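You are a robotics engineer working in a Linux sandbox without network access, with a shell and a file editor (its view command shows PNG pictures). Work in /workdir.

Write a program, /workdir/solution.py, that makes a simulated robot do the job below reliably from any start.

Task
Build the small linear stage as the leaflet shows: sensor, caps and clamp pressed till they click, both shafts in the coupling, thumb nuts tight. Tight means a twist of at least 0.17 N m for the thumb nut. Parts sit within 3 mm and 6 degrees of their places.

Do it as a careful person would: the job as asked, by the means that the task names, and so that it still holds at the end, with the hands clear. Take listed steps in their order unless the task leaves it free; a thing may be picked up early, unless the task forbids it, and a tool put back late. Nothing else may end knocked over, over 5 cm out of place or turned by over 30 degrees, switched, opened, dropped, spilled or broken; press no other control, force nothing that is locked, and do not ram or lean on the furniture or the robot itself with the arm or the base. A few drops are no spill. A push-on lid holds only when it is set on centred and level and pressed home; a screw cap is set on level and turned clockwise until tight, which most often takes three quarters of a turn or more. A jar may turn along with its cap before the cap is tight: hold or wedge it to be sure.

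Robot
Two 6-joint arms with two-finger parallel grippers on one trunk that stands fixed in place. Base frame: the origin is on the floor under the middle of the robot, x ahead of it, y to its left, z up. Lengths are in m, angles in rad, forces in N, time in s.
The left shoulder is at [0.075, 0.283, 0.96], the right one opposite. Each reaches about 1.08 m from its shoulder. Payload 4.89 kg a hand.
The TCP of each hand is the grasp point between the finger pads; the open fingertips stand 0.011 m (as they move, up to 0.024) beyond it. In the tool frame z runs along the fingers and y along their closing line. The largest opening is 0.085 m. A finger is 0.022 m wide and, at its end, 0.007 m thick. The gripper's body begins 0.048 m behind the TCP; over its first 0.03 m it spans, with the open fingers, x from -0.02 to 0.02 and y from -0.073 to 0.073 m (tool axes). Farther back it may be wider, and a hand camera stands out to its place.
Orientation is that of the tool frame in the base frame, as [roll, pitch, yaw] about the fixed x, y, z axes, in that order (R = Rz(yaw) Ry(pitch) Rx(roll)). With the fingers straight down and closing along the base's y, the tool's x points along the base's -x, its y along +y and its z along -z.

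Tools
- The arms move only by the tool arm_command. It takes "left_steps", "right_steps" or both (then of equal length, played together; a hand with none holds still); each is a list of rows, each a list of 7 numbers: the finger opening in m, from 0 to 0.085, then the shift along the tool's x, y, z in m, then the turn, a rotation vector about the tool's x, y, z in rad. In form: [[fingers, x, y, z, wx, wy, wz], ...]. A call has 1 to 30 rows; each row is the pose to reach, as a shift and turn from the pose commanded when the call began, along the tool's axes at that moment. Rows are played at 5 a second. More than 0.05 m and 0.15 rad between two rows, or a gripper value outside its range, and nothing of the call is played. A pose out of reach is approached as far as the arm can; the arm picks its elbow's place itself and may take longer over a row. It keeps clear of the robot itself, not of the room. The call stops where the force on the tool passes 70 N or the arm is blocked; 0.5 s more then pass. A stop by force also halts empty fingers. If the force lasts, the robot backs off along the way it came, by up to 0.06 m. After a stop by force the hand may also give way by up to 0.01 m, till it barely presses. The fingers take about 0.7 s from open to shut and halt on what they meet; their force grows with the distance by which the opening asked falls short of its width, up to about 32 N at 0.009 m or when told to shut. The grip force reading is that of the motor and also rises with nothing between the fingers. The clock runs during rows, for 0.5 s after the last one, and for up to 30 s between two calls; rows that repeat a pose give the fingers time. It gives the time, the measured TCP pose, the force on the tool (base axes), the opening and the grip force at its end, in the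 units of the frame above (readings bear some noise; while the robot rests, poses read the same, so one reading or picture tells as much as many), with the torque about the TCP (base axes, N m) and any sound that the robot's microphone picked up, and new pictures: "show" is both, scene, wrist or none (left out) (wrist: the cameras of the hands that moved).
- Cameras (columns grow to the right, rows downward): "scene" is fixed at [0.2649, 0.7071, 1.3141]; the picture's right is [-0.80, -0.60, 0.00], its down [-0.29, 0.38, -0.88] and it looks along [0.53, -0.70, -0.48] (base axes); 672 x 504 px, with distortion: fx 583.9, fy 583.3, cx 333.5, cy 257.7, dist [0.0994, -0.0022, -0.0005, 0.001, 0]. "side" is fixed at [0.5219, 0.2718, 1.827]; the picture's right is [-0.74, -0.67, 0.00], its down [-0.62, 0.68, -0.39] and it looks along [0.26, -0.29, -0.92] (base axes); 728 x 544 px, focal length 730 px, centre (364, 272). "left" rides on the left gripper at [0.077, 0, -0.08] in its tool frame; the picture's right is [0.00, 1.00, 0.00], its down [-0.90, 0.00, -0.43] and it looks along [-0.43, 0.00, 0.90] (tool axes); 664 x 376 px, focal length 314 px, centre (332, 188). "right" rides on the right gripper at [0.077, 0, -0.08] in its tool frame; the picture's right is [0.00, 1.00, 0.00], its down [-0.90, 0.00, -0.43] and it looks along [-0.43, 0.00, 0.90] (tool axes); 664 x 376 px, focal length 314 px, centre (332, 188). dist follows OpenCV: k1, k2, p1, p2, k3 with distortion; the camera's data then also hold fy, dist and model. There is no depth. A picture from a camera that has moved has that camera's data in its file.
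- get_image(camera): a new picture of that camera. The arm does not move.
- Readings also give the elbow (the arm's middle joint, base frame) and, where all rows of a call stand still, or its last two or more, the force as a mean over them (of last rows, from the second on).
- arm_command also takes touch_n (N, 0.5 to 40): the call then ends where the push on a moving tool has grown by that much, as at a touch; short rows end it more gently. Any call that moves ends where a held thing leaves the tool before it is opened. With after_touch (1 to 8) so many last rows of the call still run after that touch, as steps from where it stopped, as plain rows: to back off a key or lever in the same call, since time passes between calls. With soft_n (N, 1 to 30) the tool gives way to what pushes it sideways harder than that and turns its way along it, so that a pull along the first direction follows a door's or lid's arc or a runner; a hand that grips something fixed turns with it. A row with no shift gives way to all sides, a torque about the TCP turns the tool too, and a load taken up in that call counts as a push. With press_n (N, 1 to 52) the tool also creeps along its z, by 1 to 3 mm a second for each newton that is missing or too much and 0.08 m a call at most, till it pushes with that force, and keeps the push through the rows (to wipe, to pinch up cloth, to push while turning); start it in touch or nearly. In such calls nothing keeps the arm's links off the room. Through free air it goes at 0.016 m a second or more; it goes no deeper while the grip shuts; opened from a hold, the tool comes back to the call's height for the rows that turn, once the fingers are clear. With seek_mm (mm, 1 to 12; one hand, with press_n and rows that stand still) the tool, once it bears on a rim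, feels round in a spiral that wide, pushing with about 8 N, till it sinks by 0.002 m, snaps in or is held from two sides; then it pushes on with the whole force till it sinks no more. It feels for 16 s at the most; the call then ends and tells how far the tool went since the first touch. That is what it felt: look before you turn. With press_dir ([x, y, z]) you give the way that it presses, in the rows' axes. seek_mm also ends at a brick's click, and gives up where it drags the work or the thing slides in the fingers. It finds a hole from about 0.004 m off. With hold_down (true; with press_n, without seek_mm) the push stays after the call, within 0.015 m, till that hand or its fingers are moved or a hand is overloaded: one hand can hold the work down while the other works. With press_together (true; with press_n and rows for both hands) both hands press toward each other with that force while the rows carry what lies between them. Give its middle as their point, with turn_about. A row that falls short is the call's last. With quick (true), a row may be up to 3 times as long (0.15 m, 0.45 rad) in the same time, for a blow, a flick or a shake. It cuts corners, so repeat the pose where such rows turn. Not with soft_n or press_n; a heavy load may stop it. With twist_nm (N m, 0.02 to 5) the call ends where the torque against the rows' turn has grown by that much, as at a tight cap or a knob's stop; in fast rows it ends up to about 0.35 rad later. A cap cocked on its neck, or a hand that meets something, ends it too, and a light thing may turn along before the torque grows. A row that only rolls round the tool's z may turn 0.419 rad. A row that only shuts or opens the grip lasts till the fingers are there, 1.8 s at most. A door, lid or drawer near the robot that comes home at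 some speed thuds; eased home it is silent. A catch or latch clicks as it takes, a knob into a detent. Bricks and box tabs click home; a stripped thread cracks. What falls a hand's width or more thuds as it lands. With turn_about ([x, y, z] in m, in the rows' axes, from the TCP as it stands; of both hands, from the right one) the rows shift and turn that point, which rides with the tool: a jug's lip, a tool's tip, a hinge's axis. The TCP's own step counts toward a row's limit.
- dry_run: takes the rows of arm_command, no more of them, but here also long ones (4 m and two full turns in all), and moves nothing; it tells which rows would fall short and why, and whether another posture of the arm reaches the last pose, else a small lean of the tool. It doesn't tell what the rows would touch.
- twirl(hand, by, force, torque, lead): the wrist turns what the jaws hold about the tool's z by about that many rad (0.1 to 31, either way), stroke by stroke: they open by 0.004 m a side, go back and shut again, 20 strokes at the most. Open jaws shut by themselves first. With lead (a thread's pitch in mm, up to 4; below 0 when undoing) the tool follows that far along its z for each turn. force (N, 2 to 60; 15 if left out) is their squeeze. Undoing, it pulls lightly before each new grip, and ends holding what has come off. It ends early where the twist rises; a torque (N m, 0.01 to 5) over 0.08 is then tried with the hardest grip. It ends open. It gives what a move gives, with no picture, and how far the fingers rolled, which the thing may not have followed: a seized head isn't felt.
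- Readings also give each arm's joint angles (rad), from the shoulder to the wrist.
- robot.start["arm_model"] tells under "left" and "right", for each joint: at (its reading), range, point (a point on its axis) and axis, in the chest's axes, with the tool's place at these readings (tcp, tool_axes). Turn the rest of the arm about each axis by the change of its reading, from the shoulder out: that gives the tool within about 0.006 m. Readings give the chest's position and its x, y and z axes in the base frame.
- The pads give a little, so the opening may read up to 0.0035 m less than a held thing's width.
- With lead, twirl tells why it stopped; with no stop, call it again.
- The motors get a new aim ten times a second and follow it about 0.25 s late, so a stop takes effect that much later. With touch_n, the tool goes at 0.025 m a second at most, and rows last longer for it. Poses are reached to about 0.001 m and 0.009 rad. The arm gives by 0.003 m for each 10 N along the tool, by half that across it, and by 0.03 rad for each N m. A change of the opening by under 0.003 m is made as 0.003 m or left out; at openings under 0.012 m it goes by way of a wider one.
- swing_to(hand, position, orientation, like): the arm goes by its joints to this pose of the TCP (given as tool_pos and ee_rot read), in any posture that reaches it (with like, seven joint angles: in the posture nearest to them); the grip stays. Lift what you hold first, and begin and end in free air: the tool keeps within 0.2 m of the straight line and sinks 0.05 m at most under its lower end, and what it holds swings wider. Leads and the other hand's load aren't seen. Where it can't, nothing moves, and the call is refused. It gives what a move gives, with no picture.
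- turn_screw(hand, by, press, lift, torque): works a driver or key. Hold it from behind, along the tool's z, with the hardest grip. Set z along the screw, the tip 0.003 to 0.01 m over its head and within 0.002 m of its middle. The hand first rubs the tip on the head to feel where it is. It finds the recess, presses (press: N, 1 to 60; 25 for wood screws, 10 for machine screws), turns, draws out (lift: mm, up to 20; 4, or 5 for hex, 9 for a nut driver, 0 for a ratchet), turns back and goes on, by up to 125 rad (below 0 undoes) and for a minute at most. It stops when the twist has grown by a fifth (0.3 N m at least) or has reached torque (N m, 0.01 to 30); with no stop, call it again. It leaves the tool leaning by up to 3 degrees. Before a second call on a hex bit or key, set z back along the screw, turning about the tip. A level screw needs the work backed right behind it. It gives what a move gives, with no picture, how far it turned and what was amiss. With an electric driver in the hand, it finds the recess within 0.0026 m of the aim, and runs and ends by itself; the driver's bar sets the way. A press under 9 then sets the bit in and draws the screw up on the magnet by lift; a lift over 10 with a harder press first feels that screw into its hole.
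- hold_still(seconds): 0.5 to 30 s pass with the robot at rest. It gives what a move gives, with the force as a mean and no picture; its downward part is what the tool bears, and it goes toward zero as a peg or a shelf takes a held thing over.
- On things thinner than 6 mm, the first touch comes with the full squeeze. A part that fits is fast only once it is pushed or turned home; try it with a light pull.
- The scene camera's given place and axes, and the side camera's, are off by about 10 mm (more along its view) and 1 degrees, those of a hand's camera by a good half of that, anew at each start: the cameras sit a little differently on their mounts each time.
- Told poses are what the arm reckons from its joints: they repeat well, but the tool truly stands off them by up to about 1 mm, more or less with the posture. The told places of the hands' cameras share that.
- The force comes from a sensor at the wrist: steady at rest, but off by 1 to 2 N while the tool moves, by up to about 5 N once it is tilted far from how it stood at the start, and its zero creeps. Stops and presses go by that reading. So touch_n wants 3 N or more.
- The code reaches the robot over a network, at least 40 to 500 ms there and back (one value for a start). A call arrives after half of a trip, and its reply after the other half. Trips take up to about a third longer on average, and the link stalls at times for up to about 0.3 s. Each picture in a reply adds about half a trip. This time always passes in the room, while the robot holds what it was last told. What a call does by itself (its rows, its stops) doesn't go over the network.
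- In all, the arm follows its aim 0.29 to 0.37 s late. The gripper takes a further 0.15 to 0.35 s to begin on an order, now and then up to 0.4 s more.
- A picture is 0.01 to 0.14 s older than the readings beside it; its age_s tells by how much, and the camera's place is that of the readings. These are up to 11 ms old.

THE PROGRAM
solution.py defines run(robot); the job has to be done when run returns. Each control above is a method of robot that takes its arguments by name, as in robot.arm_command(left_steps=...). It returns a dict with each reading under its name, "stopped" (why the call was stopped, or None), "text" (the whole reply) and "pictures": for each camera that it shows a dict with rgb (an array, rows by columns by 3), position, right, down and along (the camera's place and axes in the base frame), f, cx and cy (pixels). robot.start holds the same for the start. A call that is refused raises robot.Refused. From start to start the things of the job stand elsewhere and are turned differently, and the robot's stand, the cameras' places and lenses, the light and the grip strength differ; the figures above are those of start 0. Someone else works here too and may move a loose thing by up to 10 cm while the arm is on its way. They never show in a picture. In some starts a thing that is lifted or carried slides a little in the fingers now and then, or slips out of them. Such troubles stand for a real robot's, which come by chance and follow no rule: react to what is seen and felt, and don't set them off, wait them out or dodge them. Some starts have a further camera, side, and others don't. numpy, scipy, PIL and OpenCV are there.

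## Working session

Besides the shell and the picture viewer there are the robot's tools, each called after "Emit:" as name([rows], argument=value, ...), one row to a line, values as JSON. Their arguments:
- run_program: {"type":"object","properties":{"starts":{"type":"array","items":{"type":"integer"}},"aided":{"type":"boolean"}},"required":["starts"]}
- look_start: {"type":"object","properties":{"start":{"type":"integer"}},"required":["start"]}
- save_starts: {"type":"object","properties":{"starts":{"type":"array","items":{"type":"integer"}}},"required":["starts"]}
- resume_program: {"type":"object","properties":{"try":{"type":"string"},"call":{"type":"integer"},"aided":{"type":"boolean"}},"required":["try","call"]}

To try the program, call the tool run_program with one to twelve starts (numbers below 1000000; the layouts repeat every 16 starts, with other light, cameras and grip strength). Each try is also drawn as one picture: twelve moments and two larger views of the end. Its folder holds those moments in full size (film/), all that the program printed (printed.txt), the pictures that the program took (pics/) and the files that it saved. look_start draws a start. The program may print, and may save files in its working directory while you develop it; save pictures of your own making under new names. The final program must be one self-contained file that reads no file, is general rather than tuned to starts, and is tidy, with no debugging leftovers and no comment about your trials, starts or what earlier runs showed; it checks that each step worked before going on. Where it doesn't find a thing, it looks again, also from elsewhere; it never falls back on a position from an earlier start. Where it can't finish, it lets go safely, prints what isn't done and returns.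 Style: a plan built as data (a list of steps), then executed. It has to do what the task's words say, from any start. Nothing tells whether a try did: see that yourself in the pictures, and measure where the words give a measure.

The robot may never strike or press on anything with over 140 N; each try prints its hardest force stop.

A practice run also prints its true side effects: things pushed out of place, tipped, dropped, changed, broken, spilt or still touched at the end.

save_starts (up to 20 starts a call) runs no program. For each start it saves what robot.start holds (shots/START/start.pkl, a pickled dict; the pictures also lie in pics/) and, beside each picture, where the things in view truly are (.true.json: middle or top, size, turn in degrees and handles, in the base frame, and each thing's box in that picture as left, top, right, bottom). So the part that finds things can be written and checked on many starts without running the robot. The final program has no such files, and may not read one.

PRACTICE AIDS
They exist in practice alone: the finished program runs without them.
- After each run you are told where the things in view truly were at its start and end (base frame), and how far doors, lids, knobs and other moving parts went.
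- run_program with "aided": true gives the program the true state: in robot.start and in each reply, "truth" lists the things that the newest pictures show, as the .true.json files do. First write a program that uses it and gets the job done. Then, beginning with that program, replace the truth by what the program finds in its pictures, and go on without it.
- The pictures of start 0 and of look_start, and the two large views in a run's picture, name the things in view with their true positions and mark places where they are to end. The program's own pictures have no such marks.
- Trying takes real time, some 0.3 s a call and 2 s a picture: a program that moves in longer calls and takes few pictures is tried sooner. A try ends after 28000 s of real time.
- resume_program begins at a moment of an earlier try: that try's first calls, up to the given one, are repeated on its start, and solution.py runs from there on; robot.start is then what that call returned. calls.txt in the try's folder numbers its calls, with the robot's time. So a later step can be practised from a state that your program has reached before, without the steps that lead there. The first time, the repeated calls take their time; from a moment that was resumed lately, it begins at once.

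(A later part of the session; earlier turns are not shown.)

```bash
cd /workdir && ls -la . dev dev/src runs && cat dev/src/*.py
```

```text
.:
total 48
drwxr-xr-x  7 agent agent  4096 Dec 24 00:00 .
drwxr-xr-x 22 root  root   4096 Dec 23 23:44 ..
drwxr-xr-x  3 agent agent  4096 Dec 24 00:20 dev
drwxr-xr-x  2 agent agent  4096 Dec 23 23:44 pics
drwxr-xr-x 22 agent agent  4096 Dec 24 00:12 runs
drwxr-xr-x 18 agent agent  4096 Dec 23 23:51 shots
-rw-r--r--  1 agent agent 16198 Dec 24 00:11 solution.py
drwxr-xr-x  3 agent agent  4096 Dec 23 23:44 start0

dev:
total 3308
drwxr-xr-x 3 agent agent    4096 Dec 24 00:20 .
drwxr-xr-x 7 agent agent    4096 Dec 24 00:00 ..
-rw-r--r-- 1 agent agent    2050 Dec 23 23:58 ba.py
-rw-r--r-- 1 agent agent    3425 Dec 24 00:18 cal2.py
-rw-r--r-- 1 agent agent    2374 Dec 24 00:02 collect.py
-rw-r--r-- 1 agent agent    1633 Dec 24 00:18 data.py
-rw-r--r-- 1 agent agent    4402 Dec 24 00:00 dims.py
-rw-r--r-- 1 agent agent    1124 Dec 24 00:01 fing.py
-rw-r--r-- 1 agent agent     682 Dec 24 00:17 lat.py
-rw-r--r-- 1 agent agent     684 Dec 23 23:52 lay.py
-rw-r--r-- 1 agent agent    1660 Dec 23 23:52 lib0.py
-rw-r--r-- 1 agent agent 1737342 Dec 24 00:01 m1.png
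-rw-r--r-- 1 agent agent 1549556 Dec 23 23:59 m2.png
-rw-r--r-- 1 agent agent     611 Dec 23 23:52 mont.py
-rw-r--r-- 1 agent agent    5445 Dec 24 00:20 mounts.pkl
-rw-r--r-- 1 agent agent     692 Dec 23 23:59 o2.py
-rw-r--r-- 1 agent agent    1623 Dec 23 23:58 ortho.py
-rw-r--r-- 1 agent agent    3174 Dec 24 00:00 pmodels.py
-rw-r--r-- 1 agent agent     165 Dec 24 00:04 quiet.py
-rw-r--r-- 1 agent agent     764 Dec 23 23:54 sharp.py
-rw-r--r-- 1 agent agent     692 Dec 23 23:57 show.py
drwxr-xr-x 2 agent agent    4096 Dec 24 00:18 src
-rw-r--r-- 1 agent agent     743 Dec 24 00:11 t1.py

dev/src:
total 36
drwxr-xr-x 2 agent agent 4096 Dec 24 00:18 .
drwxr-xr-x 3 agent agent 4096 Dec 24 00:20 ..
-rw-r--r-- 1 agent agent 1863 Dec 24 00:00 00_head.py
-rw-r--r-- 1 agent agent 5558 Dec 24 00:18 10_solids.py
-rw-r--r-- 1 agent agent 2871 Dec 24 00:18 15_models.py
-rw-r--r-- 1 agent agent 2530 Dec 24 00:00 20_view.py
-rw-r--r-- 1 agent agent 5310 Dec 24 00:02 30_arm.py

runs:
total 88
drwxr-xr-x 22 agent agent 4096 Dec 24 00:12 .
drwxr-xr-x  7 agent agent 4096 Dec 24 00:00 ..
drwxr-xr-x  4 agent agent 4096 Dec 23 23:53 002_start0
drwxr-xr-x  4 agent agent 4096 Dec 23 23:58 003_start12
drwxr-xr-x  4 agent agent 4096 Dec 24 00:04 004_start16
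drwxr-xr-x  4 agent agent 4096 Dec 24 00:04 004_start17
drwxr-xr-x  4 agent agent 4096 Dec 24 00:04 004_start18
drwxr-xr-x  4 agent agent 4096 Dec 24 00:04 004_start19
drwxr-xr-x  4 agent agent 4096 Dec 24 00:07 005_start20
drwxr-xr-x  4 agent agent 4096 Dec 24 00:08 005_start21
drwxr-xr-x  4 agent agent 4096 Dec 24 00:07 005_start22
drwxr-xr-x  4 agent agent 4096 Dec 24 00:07 005_start23
drwxr-xr-x  4 agent agent 4096 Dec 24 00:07 005_start24
drwxr-xr-x  4 agent agent 4096 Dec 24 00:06 005_start25
drwxr-xr-x  4 agent agent 4096 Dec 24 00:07 005_start26
drwxr-xr-x  4 agent agent 4096 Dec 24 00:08 005_start27
drwxr-xr-x  4 agent agent 4096 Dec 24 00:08 005_start28
drwxr-xr-x  4 agent agent 4096 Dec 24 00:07 005_start29
drwxr-xr-x  4 agent agent 4096 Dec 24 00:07 005_start30
drwxr-xr-x  4 agent agent 4096 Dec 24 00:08 005_start31
drwxr-xr-x  4 agent agent 4096 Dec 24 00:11 006_start0
drwxr-xr-x  4 agent agent 4096 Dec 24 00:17 007_start0
"""Builds the small linear stage of the leaflet with two arms and their hand cameras.

Every part is modelled as a few convex prisms. The models are fitted to the edges in the hand
cameras' pictures: on the table, in the fingers and, as a check, in place on the bed. PLAN, at the
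end of the file, lists the leaflet's steps; run() carries them out.

Shapes are drawn in mm; everything else is in m, rad, N and s. Poses are 4 x 4 matrices.
"""
from dataclasses import dataclass, field
from itertools import product

import cv2
import numpy as np
from scipy.spatial.transform import Rotation

MM = 0.001
DEG = np.pi / 180
TABLE_Z = 0.74
X, Y, Z = np.eye(3)


class Trouble(Exception):
    """Something did not go as it should; the step may be tried again."""


# ---------------------------------------------------------------- poses

def pose(place=(0, 0, 0), turn=(0, 0, 0)):
    """The pose with this place and this rotation vector."""
    out = np.eye(4)
    out[:3, :3] = cv2.Rodrigues(np.array(turn, float))[0]
    out[:3, 3] = place
    return out


def inverse(frame):
    out = np.eye(4)
    out[:3, :3] = frame[:3, :3].T
    out[:3, 3] = -frame[:3, 3] @ frame[:3, :3]
    return out


def carry(frame, points):
    """Points of a frame in that frame's parent."""
    return np.asarray(points) @ frame[:3, :3].T + frame[:3, 3]


def shifted(frame, shift):
    """A pose moved along its parent's axes."""
    out = frame.copy()
    out[:3, 3] += shift
    return out


def turn_of(frame):
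    return Rotation.from_matrix(frame[:3, :3]).as_rotvec()


def gap(a, b):
    """The distance and the angle between two poses."""
    cosine = (np.sum(a[:3, :3] * b[:3, :3]) - 1) / 2
    return np.linalg.norm(a[:3, 3] - b[:3, 3]), np.arccos(np.clip(cosine, -1, 1))


def unit(vectors):
    return vectors / (np.linalg.norm(vectors, axis=-1, keepdims=True) + 1e-12)


# ---------------------------------------------------------------- solids

TABLE, GREY, STEEL, BLACK, RED, BLUE, ORANGE, YELLOW, BRASS, WOOD = range(10)
COLOURS = np.array([[85, 125, 105], [135, 135, 135], [125, 125, 125], [32, 32, 32], [125, 30, 30], [35, 80, 160],
                    [205, 90, 30], [195, 160, 30], [140, 105, 30], [175, 135, 85]], float)


class Prism:
    """A convex outline drawn out along an axis; the outline runs anticlockwise in the next two axes."""

    def __init__(self, colour, axis, outline, low, high):
        outline = np.array(outline, float) * MM
        count = len(outline)
        order = np.argsort([(axis + 1) % 3, (axis + 2) % 3, axis])
        below, above = (np.c_[outline, np.full(count, end * MM)][:, order] for end in (low, high))
        along = np.eye(3)[axis]
        sides = unit(np.cross(np.roll(below, -1, 0) - below, along))
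        side = np.arange(count)
        self.colour = colour
        self.corners = np.r_[below, above]
        self.normals = np.r_[sides, [-along, along]]
        self.offsets = np.r_[np.sum(sides * below, 1), -low * MM, high * MM]
        self.starts = np.r_[below, above, below]
        self.ends = np.r_[np.roll(below, -1, 0), np.roll(above, -1, 0), above]
        self.flanks = self.normals[np.c_[np.tile(side, 3), np.r_[[count] * count, [count + 1] * count, np.roll(side, 1)]]]
        self.smooth = np.sum(self.flanks[:, 0] * self.flanks[:, 1], 1) > 0.6


def box(colour, x, y, z):
    (x0, x1), (y0, y1) = sorted(x), sorted(y)
    return Prism(colour, 2, [(x0, y0), (x1, y0), (x1, y1), (x0, y1)], *z)


def rod(colour, axis, centre, radius, span):
    count = 24 if radius > 6 else 12
    angles = np.arange(count) * 2 * np.pi / count
    radius = radius * 2 / (1 + np.cos(np.pi / count))
    return Prism(colour, axis, np.array(centre) + radius * np.c_[np.cos(angles), np.sin(angles)], *span)


def spot(x, y, radius, z):
    """A hole or dark mark in a top face."""
    return rod(BLACK, 2, (x, y), radius, (z - 1, z + 0.05))


def both(half):
    return -half, half


class Shape:
    """A union of prisms that rays can be cast at."""

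    def __init__(self, *prisms):
        self.prisms = prisms
        for name in ("corners", "normals", "offsets", "starts", "ends", "flanks", "smooth"):
            setattr(self, name, np.concatenate([getattr(prism, name) for prism in prisms]))
        counts = [len(prism.offsets) for prism in prisms]
        self.first = np.cumsum([0] + counts[:-1])
        self.owner = np.repeat(np.arange(len(prisms)), counts)
        self.colours = np.array([prism.colour for prism in prisms])
        self.low, self.high = self.corners.min(0), self.corners.max(0)
        self.radius = np.linalg.norm(self.corners, axis=1).max()

    def cast(self, eye, rays):
        """For each ray: how many of its lengths away it hits (inf if not), the colour and the normal there."""
        reach, colour, normal = np.full(len(rays), np.inf), np.full(len(rays), TABLE), np.zeros((len(rays), 3))
        ends = (np.array([self.low, self.high]) - eye)[:, None] / np.where(rays == 0, 1e-12, rays)
        near = np.flatnonzero(ends.min(0).max(1) <= ends.max(0).min(1))
        if len(near):
            slope = (rays[near] @ self.normals.T).astype(np.float32)
            slope[slope == 0] = 1e-12
            t = (self.offsets - self.normals @ eye).astype(np.float32) / slope
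            entries = np.where(slope < 0, t, -np.inf)
            enter = np.maximum.reduceat(entries, self.first, axis=1)
            leave = np.minimum.reduceat(np.where(slope > 0, t, np.inf), self.first, axis=1)
            enter[(enter > leave) | (enter < 0)] = np.inf
            prism = enter.argmin(1)
            face = np.where(self.owner == prism[:, None], entries, -np.inf).argmax(1)
            hit = np.isfinite(enter.min(1))
            reach[near] = enter.min(1)
            colour[near[hit]], normal[near[hit]] = self.colours[prism[hit]], self.normals[face[hit]]
        return reach, colour, normal

    def distance(self, points):
        """A lower bound on each point's distance from the shape; below 0 inside it."""
        heights = points @ self.normals.T - self.offsets
        return np.maximum.reduceat(heights, self.first, axis=1).min(1)

    def outline(self, eye, focal, spacing):
        """Points about every few pixels on the edges seen from eye: place, direction, colours left and right."""
        facing = np.einsum("eki,ei->ek", self.flanks, eye - self.starts) > 0
        shown = np.flatnonzero(np.where(self.smooth, facing[:, 0] != facing[:, 1], facing.any(1)))
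        angle = np.linalg.norm(unit(self.starts[shown] - eye) - unit(self.ends[shown] - eye), axis=1)
        counts = np.ceil(angle * focal / spacing).astype(int)
        edge = np.repeat(shown, counts)
        share = (np.arange(len(edge)) - np.repeat(np.cumsum(counts) - counts, counts) + 0.5) / np.repeat(counts, counts)
        run = self.ends[edge] - self.starts[edge]
        points = self.starts[edge] + share[:, None] * run
        rays = points - eye
        depth = np.linalg.norm(rays, axis=1)
        aside = unit(np.cross(rays, run)) * (depth / focal)[:, None] * 0.7
        reach, colour, normal = (np.split(a, 3) for a in self.cast(eye, np.r_[rays, rays - aside, rays + aside]))
        crease = np.sum(normal[1] * normal[2], 1) < 0.5
        keep = (reach[0] > 1 - 0.25 * MM / depth) & ((colour[1] != colour[2]) | crease)
        self.ident = edge[keep], share[keep]  # DEV
        return points[keep], unit(run[keep]), colour[1][keep], colour[2][keep]


# ---------------------------------------------------------------- the parts' shapes

SIDES = (-1, 1)
BLOCKS_X, POSTS_X, SOCKET = (-37, 159), -111, (121, -27)


def bed_shape():
    """The bed, about the middle of its underside, with x pointing away from the motor."""
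    prisms = [box(GREY, both(171), both(37.8), (0, 19.8)), box(GREY, (-25, 147), both(6), (19, 28)),
              box(BLACK, (-170.5, -82), both(18), (19, 24.7))]
    x, y = SOCKET
    for s in SIDES:
        prisms += [box(BLACK, both(171.1), (s * 16.7, s * 21.4), (15, 20)),
                   box(BLACK, (POSTS_X - 7, POSTS_X + 7), (s * 21.5, s * 30), (19, 67)),
                   rod(STEEL, 2, (POSTS_X, s * 26.25), 2.4, (67, 75.6)),
                   box(BLACK, (x + s * 7.5, x + s * 10.5), (y - 9.5, y + 9.5), (19, 28)),
                   box(BLACK, (x - 10.5, x + 10.5), (y + s * 6.5, y + s * 9.5), (19, 28))]
    for x in BLOCKS_X:
        prisms.append(box(BLACK, (x - 8, x + 8), both(21), (19, 41.8)))
        for s in SIDES:
            prisms += [box(BLACK, (x - 8, x + 8), (s * 4.2, s * 21), (41, 50.4)),
                       rod(STEEL, 2, (x, s * 14), 2.4, (50, 59))]
    return Shape(*prisms)


def carriage_shape():
    prisms = [box(RED, both(25), both(28), (7, 13.8))]
    for s in SIDES:
        prisms += [box(RED, both(25), (s * 6.5, s * 28), (0, 8)), box(RED, both(25), (s * 11.3, s * 28), (13, 37)),
                   rod(STEEL, 2, (s * 18, s * 20), 2.9, (37, 52.5))]
        prisms += [box(RED, (end * 12, end * 25), (s * 5.7, s * 12), (13, 36)) for end in SIDES]
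    return Shape(*prisms)


def motor_shape():
    """The motor, about the middle of its body, with x along its shaft."""
    outline = [(21, -17), (21, 17), (17, 21), (-17, 21), (-21, 17), (-21, -17), (-17, -21), (17, -21)]
    bands = ((BLACK, -34, -18), (GREY, -18, -10), (BLACK, -10, 25), (GREY, 25, 34))
    return Shape(*[Prism(colour, 0, outline, *span) for colour, *span in bands], rod(STEEL, 0, (0, 0), 4, (34, 50)))


def bar_shape(colour, half_length, hole):
    return Shape(box(colour, both(8), both(half_length), both(8)),
                 *[rod(BLACK, 2, (0, s * hole), 2.8, both(8.05)) for s in SIDES])


BED = bed_shape()
CARRIAGE = carriage_shape()
MOTOR = motor_shape()
CAP = bar_shape(BLUE, 21, 14)
CLAMP = bar_shape(ORANGE, 30, 26.25)
SENSOR = Shape(box(YELLOW, both(7), both(6), both(15)), rod(BLACK, 2, (0, 0), 3.5, (14, 15.05)))
SCREW = Shape(box(BRASS, both(9.9), both(10.8), both(10.8)), rod(STEEL, 0, (0, 0), 4.8, (-82.5, 96.5)),
              rod(STEEL, 0, (0, 0), 4, (-119, 113)))
COUPLING = Shape(rod(BRASS, 0, (0, 0), 10.7, both(14.8)), rod(BLACK, 0, (0, 0), 4.3, both(14.85)))
PLATE = Shape(box(BLACK, both(45), both(29), both(5)))
NUT = Shape(rod(BRASS, 2, (0, 0), 11, (-3, 8.7)), rod(BRASS, 2, (0, 0), 7, (-9, 0)),
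            rod(BLACK, 2, (0, 0), 3.25, (-9.05, 8.75)))


# ---------------------------------------------------------------- pictures

class View:
    """A hand camera's picture, with the tool's pose when it was taken."""

    def __init__(self, hand, picture, tool, opening):
        self.hand, self.tool, self.opening = hand, tool, opening
        self.image = picture["rgb"].astype(np.float32)
        self.focal = picture["f"]
        self.centre = np.array([picture["cx"], picture["cy"]]) - 0.5
        self.size = np.array(self.image.shape[1::-1])

    @property
    def camera(self):
        return self.tool @ self.hand.mount

    def pixels(self, points):
        """Where points of the camera's frame lie in the picture."""
        return points[..., :2] / np.maximum(points[..., 2:], 1e-3) * self.focal + self.centre

    def inside(self, pixels, margin=0):
        return np.all((pixels >= margin) & (pixels <= self.size - 1 - margin), axis=-1)


def sample(image, pixels):
    """The image's values at a table of pixel places."""
    return cv2.remap(image, pixels.astype(np.float32), None, cv2.INTER_LINEAR, borderMode=cv2.BORDER_REPLICATE)


def find_edges(view, pixels, normals, left, right, reach):
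    """How far along each normal the step from one colour to the other lies, and how plain it is (0 to 1)."""
    steps = np.arange(-reach - 1.5, reach + 1.6, 0.5)
    lines = pixels[:, None] + steps[:, None] * normals[:, None]
    along = (normals[:, ::-1] * [1, -1])[:, None]
    profile = sum(sample(view.image, lines + k * along) for k in (-1, 0, 1)) / 3
    slope = (profile[:, 4:] - profile[:, :-4] + 2 * (profile[:, 3:-1] - profile[:, 1:-3])) / 4
    wanted = COLOURS[right] - COLOURS[left]
    tinted = (np.maximum(left, right) >= RED) | (np.minimum(left, right) == TABLE) & (np.maximum(left, right) != BLACK)
    wanted = unit(wanted - 0.9 * tinted[:, None] * wanted.mean(1, keepdims=True))
    strength = np.linalg.norm(slope, axis=2)
    agreement = np.where((left == right)[:, None], 0.3 * strength, np.einsum("nsc,nc->ns", slope, wanted))
    places = steps[3:-3]
    peak = (strength[:, 1:-1] >= strength[:, :-2]) & (strength[:, 1:-1] > strength[:, 2:])
    merit = peak * np.maximum(agreement[:, 1:-1], 0)
    best = (merit * np.exp(-0.7 * (places / reach) ** 2)).argmax(1)
    rows = np.arange(len(best))
    before, top, after = (strength[rows, best + k] for k in range(3))
    offsets = places[best] + 0.25 * np.clip((after - before) / np.maximum(2 * top - before - after, 1e-6), -1, 1)
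    return offsets, np.clip((merit[rows, best] - 1.5) / 6, 0, 1)


# ---------------------------------------------------------------- arms

OPEN = 0.085
DOWN = pose(turn=np.pi * Y)
CAMERA_LEAN = np.arcsin(0.431)


def tip(opening):
    """How far the fingertips stand beyond the TCP at this opening."""
    return np.sqrt(0.0566 ** 2 - (opening / 2 - 0.0064) ** 2) - 0.0326


def downward(place, yaw=0.0, lean=(0.0, 0.0, 0.0)):
    """A tool pose with the fingers down. At yaw 0 the camera looks away from the robot."""
    return pose(place, yaw * Z) @ pose(turn=lean) @ DOWN


class Arm:
    """An arm's geometry, in the posture that it has at the start."""

    def __init__(self, model, chest):
        points, axes = np.array(model["point"]) + chest, np.array(model["axis"])
        tcp, across = np.array(model["tcp"]) + chest, axes[1]
        self.base = points[0]
        self.upper, self.fore = (np.linalg.norm(np.cross(points[a] - points[b], across)) for a, b in ((3, 1), (4, 3)))
        self.hand = np.linalg.norm(np.cross(tcp - points[5], axes[5]))
        wrist = points[5] + axes[5] * (axes[5] @ (tcp - points[5]))
        self.wrist = np.linalg.norm(np.cross(wrist - points[4], across))
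        self.aside = (wrist - self.base) @ across

    def posture(self, tool):
        """The arm's heading, its spare reach, the roll of its last joint, and the three wrist joints' places."""
        third = tool[:3, 3] - self.hand * tool[:3, 2]
        x, y, _ = third - self.base
        heading = np.arctan2(y, x) - np.arcsin(np.clip(self.aside / np.hypot(x, y), -1, 1))
        across = np.array([-np.sin(heading), np.cos(heading), 0])
        ahead = unit(np.cross(tool[:3, 2], across))
        second = third - self.wrist * ahead
        first = second - self.aside * across
        spare = self.upper + self.fore - np.linalg.norm(first - self.base)
        roll = np.arctan2(-tool[:3, 1] @ ahead, -tool[:3, 0] @ ahead)
        return heading, spare, roll, np.array([first, second, third])

    def reaches(self, tool, spare=0.012):
        _, left, roll, _ = self.posture(tool)
        return left > spare and abs(roll) < 160 * DEG

    def split(self, tool):
        """A tool pose as the arguments of downward(), with the yaw counted the way that the wrist can turn."""
        heading = self.posture(tool)[0]
        *_, z, w = Rotation.from_matrix((tool @ inverse(DOWN))[:3, :3]).as_quat()
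        yaw = heading + (2 * np.arctan2(z, w) - heading + np.pi) % (2 * np.pi) - np.pi
        return np.r_[tool[:3, 3], yaw, turn_of(pose(turn=-yaw * Z) @ tool @ inverse(DOWN))]


class Hand:
    """One arm's motions, readings and camera."""

    def __init__(self, robot, name):
        self.robot, self.name = robot, name
        self.arm = Arm(robot.start["arm_model"][name], np.array(robot.start["chest position"]))
        self.home = downward((0.55, 1.25 * self.arm.base[1], TABLE_Z + 0.3))
        self.told_mount = pose((0.077, 0, -0.08), -CAMERA_LEAN * Y) @ pose(turn=90 * DEG * Z)
        self.mount = self.told_mount.copy()
        self.offset = np.zeros(3)
        self.grip = OPEN
        self.note(robot.start)

    def note(self, reply):
        """Takes the readings from a reply."""
        self.reply = reply
        self.tool = pose(reply[f"{self.name}_tool_pos"] + self.offset,
                         Rotation.from_euler("xyz", reply[f"{self.name}_ee_rot"]).as_rotvec())
        self.force = np.array(reply[f"{self.name}_wrist_force"])
        self.opening = reply[f"{self.name}_grip_width"]
        return reply

    def look(self):
        picture = self.robot.get_image(camera=self.name)["pictures"][self.name]
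        axes = Rotation.from_matrix(np.c_[picture["right"], picture["down"], picture["along"]])
        tool = pose(picture["position"], axes.as_rotvec()) @ inverse(self.told_mount)
        self.offset = self.offset + tool[:3, 3] - self.tool[:3, 3]
        self.tool = tool
        return View(self, picture, tool, self.opening)

    def play(self, poses, **options):
        """Plays tool poses as the rows of one call."""
        steps = [inverse(self.tool) @ goal for goal in poses]
        rows = [[float(value) for value in (self.grip, *step[:3, 3], *turn_of(step))] for step in steps]
        return self.note(self.robot.arm_command(**{f"{self.name}_steps": rows}, **options))

    def route(self, goals, step):
        """The poses, a row apart, on the straight legs through these goals."""
        poses, start = [], self.arm.split(self.tool)
        for goal in goals:
            change = self.arm.split(goal) - start
            count = int(max(np.linalg.norm(change[:3]) / step, (abs(change[3]) + np.linalg.norm(change[4:])) / 0.14)) + 1
            for share in np.arange(1, count + 1) / count:
                row = start + share * change
                poses.append(downward(row[:3], row[3], row[4:]))
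            start = start + change
        return poses

    def move(self, *goals, step=0.04, **options):
        """Moves through the goals. Returns why the motion was stopped, or None."""
        poses = self.route(goals, step)
        for first in range(0, len(poses), 20):
            if self.play(poses[first:first + 20], **options)["stopped"]:
                break
        return self.reply["stopped"]

        self.grip = min(opening, OPEN)
        self.play([self.tool])
```

```bash
cd /workdir && cat dev/data.py dev/cal2.py dev/collect.py dev/quiet.py dev/mont.py
```

```text
import pickle,glob,sys,time
for f in sorted(glob.glob('dev/src/*.py')): exec(compile(open(f).read(),f,'exec'))
np.set_printoptions(suppress=True,linewidth=220,precision=2)
sys.path.insert(0,'dev')
from mont import mont
class FH:
    def __init__(s,n):
        s.name=n; s.told_mount=pose((0.077, 0, -0.08), -CAMERA_LEAN * Y) @ pose(turn=90 * DEG * Z); s.mount=s.told_mount.copy()
def load(st):
    d=pickle.load(open(glob.glob(f'runs/00[45]_start{st}/shots.pkl')[0],'rb'))
    H={n:FH(n) for n in('left','right')}; V=[]
    for s in d['shots']:
        p=dict(s['pic']); p['rgb']=cv2.imdecode(p['rgb'],1)
        v=View(H[s['hand']],p,s['tool'],s['opening']); v.tag=s['tag']; v.truth=s['truth']; V.append(v)
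    return H,V,d['T']
def true_pose(t):
    n=t['name']; T=pose(t['centre'],t['yaw']*DEG*Z)
    off={'stage bed':(0,0,-.038),'small carriage':(0,0,-.027),'lead screw':(.003,0,0),'stepper motor':(-.008,0,0)}.get(n,(0,0,0))
    if n=='shaft coupling': T=T@pose((0,0,-.0005),82*DEG*Z)
    return T@pose(off)
TSHAPE={'stage bed':BED,'small carriage':CARRIAGE,'lead screw':SCREW,'stepper motor':MOTOR,'shaft coupling':COUPLING,'stage plate':PLATE,'limit sensor':SENSOR,'bearing cap':CAP,'motor clamp':CLAMP,'thumb nut':NUT}
def draw(v,items,sc=2):
    im=cv2.resize((255*(v.image[:,:,::-1].clip(0,255)/255)**.7).astype(np.uint8),None,fx=sc,fy=sc,interpolation=cv2.INTER_CUBIC)
    for S,T in items:
        M=inverse(v.camera)@T; P=S.outline(inverse(M)[:3,3],v.focal,3)[0]
        for p in v.pixels(carry(M,P)): cv2.circle(im,tuple(np.round((p+.5)*sc-.5).clip(-99,9999).astype(int)),1 if sc>2 else 0,(255,0,255),-1)
    return im
exec(open('dev/data.py').read())
def pads(d):
    r=d['r']; a=np.array([0,30,60,90])*DEG
    o=[(d['z0'],-d['w'])]+[(d['z1']-r+r*np.sin(t),-d['w']+r-r*np.cos(t)) for t in a]+[(d['z1']-r+r*np.cos(t),d['w']-r+r*np.sin(t)) for t in a]+[(d['z0'],d['w'])]
    return Shape(*[Prism(c,1,o,*sorted((s*d[a],s*d[b]))) for s in SIDES for c,a,b in((BLACK,'y0','y1'),(GREY,'y1','y2'))])
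D=dict(r=4,z0=-26.5,z1=10.8,w=11,y0=42.7,y1=44,y2=49.5)
def rows(S,M,v,reach,Sd=(),mask=None):
    P,t,l,r=S.outline(inverse(M)[:3,3],v.focal,2); e,f=S.ident
    Pc=carry(M,P); px=v.pixels(Pc); ok=v.inside(px,5)&(Pc[:,2]>0.03)
    if mask: ok&=mask(px,P,l,r)
    P,t,l,r,e,f,Pc,px=[a[ok] for a in(P,t,l,r,e,f,Pc,px)]
    tp=unit(v.pixels(Pc+1e-4*t@M[:3,:3].T)-px); nr=np.c_[-tp[:,1],tp[:,0]]
    if len(Sd): l=r=np.zeros_like(l)
    off,w=find_edges(v,px,nr,l,r,reach)
    g=np.c_[nr,-(nr*Pc[:,:2]).sum(1)/Pc[:,2]]*v.focal/Pc[:,2:]; go=g@M[:3,:3]
    Jd=np.array([((s2.starts[e]+f[:,None]*(s2.ends[e]-s2.starts[e])-P)*go).sum(1)/1e-5 for s2 in Sd]).T
    return np.c_[go,np.cross(P,go)],-np.c_[g,np.cross(Pc,g)],Jd,off,w
def solve(J,b,w0,sig,cur,reach):
    x=np.zeros(len(sig))
    for sc in (reach,reach/2,reach/3,reach/4,reach/4):
        w=w0/(1+((b-J@x)/sc)**2); A=(J.T*w)@J+np.diag(sig**-2.); x=np.linalg.solve(A,(J.T*w)@b-cur/sig**2)
    return x
def fm(px,P,l,r): return ~((px[:,1]>225)&((px[:,0]<255-(px[:,1]-250)*.3)|(px[:,0]>410+(px[:,1]-250)*.3)))
if __name__=='__main__':
  out={}
  for st in range(16,32):
    H,V,T=load(st)
    for n,h in H.items():
        vs=[v for v in V if v.hand is h]
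        bodies={}
        for v in vs:
            v.b=[]
            for t in v.truth:
                if t['name'] in TSHAPE:
                    k=(t['name'],*np.round(np.array(t['centre'])/0.004)); bodies.setdefault(k,[TSHAPE[t['name']],true_pose(t),true_pose(t)]); v.b.append(k)
        keys=list(bodies)
        for reach in(14,12,9,7,5,3,2,2):
            Js=[];bs=[];ws=[]
            for v in vs:
                for k in v.b:
                    S,Tb,_=bodies[k]
                    try: Jo,Jm,_,b,w=rows(S,inverse(v.camera)@Tb,v,reach,mask=fm)
                    except Exception as e: continue
                    J=np.zeros((len(b),6+4*len(keys))); J[:,:6]=Jm; i=6+4*keys.index(k); J[:,i:i+4]=Jo[:,[0,1,2,5]]; Js.append(J);bs.append(b);ws.append(w*(0.2 if S is BED and reach>5 else 1))
            sig=np.r_[[.01]*6,np.tile([.0007,.0007,.0003,.006],len(keys))]
            cur=np.concatenate([np.zeros(6)]+[np.r_[(d:=inverse(bodies[k][2])@bodies[k][1])[:3,3],turn_of(d)[2]] for k in keys])
            x=solve(np.vstack(Js),np.concatenate(bs),np.concatenate(ws),sig,cur,reach)
            h.mount=h.mount@pose(x[:3],x[3:6])
            for i,k in enumerate(keys): bodies[k][1]=bodies[k][1]@pose(x[6+4*i:9+4*i],x[9+4*i]*Z)
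        dm=inverse(h.told_mount)@h.mount; out[st,n]=h.mount
        import copy
        v=copy.copy(vs[0]); v.image=np.median([u.image for u in vs],0).astype(np.float32)
        d=dict(D)
        for reach in(3,2,2):
            _,_,Jd,b,w=rows(pads(d),inverse(h.mount),v,reach,[pads({**d,k:d[k]+.01}) for k in d])
            x=solve(Jd,b,w,np.full(len(d),.001),0,reach)
            for k,xx in zip(list(d),x): d[k]+=xx*1000
        print(st,n[0],dm[:3,3]*1000,turn_of(dm)*1000,round(np.median(abs(np.concatenate(bs))),2),np.array(list(d.values())),flush=True)
  pickle.dump(out,open('dev/mounts.pkl','wb'))
import pickle
def run(robot):
    H={n:Hand(robot,n) for n in('left','right')}
    T={}; shots=[]
    def upd(o):
        for t in o.get('truth') or []:
            k=[k for k in T if k[0]==t['name'] and (t['name'] not in('bearing cap','thumb nut') or np.linalg.norm(np.subtract(T[k]['centre'],t['centre']))<0.03)]
            T[k[0] if k else (t['name'],len(T))]=t
    upd(robot.start)
    gi=robot.get_image
    class W:
        def get_image(s,camera):
            s.o=gi(camera=camera); upd(s.o); return s.o
        arm_command=staticmethod(robot.arm_command)
    w=W()
    for h in H.values(): h.robot=w
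    def snap(h,tag):
        v=h.look(); p=dict(w.o['pictures'][h.name]); p['rgb']=cv2.imencode('.png',p['rgb'])[1]
        shots.append(dict(tag=tag,hand=h.name,pic=p,tool=v.tool,opening=h.opening,truth=w.o['truth'],read=(h.reply[h.name+'_tool_pos'],h.reply[h.name+'_ee_rot'])))
    def vantage(h,c,dist,yaw,lean0=0):
        for lean in np.arange(lean0,45,4)*DEG:
            t=downward((0,0,0),yaw,-lean*Y); cam=t@h.mount
            t=shifted(t,np.array(c)-cam[:3,3]-dist*cam[:3,2])
            if h.arm.reaches(t): return t
    for n,h in H.items(): h.move(h.home)
    SURV={'right':[(.70,-.55,0),(.86,-.50,12),(.80,-.17,12),(.68,-.15,0)],'left':[(.68,.33,0),(.84,.40,12),(.80,.10,12)]}
    for n in('right','left'):
        h=H[n]
        for x,y,l in SURV[n]:
            g=downward((x,y,1.06),0,-l*DEG*Y); h.move(g); print(n,'gap',np.round(gap(g,h.tool),4),round(h.arm.posture(g)[1],3)); snap(h,'survey')
        b=[t for t in T.values() if t['name']=='stage bed'][0]
        sg=1 if n=='left' else -1
        for yaw in(-50,50):
            t=vantage(h,np.add(b['centre'],[0,sg*0.04,0]),0.25,(yaw-sg*15)*DEG)
            if t is not None: h.move(t); snap(h,'bed')
        for k in sorted(T,key=lambda k:T[k]['centre'][1]):
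            t=T[k]; c=np.array(t['centre'])
            if t['name'] in('stage bed','leaflet','parts rest') or (c[1]>0)!=(n=='left'): continue
            d=c-h.arm.base
            g=vantage(h,c,0.21,np.arctan2(d[1],d[0]))
            if g is None: print('no view',t); continue
            g[2,3]=max(g[2,3],0.85)
            h.move(g); print(t['name'],np.round(gap(g,h.tool),4),round(h.arm.posture(g)[1],3),h.reply['stopped']); snap(h,t['name'])
        h.move(h.home)
    pickle.dump(dict(shots=shots,T=T),open('shots.pkl','wb'))
import builtins as _b
_log=open('log.txt','w')
def print(*a,**k): _b.print(*a,**k,file=_log,flush=True)
np.set_printoptions(suppress=True,linewidth=200,precision=2)
import sys,cv2,numpy as np
def mont(files,out,cols,w,h):
    rows=(len(files)+cols-1)//cols
    M=np.zeros((rows*h,cols*w,3),np.uint8)
    for i,f in enumerate(files):
        im=cv2.imread(f) if isinstance(f,str) else f
        if im is None: continue
        s=min(w/im.shape[1],h/im.shape[0])
        im=cv2.resize(im,None,fx=s,fy=s,interpolation=cv2.INTER_AREA if s<1 else cv2.INTER_CUBIC)[:h,:w]
        M[i//cols*h:i//cols*h+im.shape[0],i%cols*w:i%cols*w+im.shape[1]]=im
    cv2.imwrite(out,M)
if __name__=='__main__':
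    mont(sys.argv[5:],sys.argv[1],int(sys.argv[2]),int(sys.argv[3]),int(sys.argv[4]))
```

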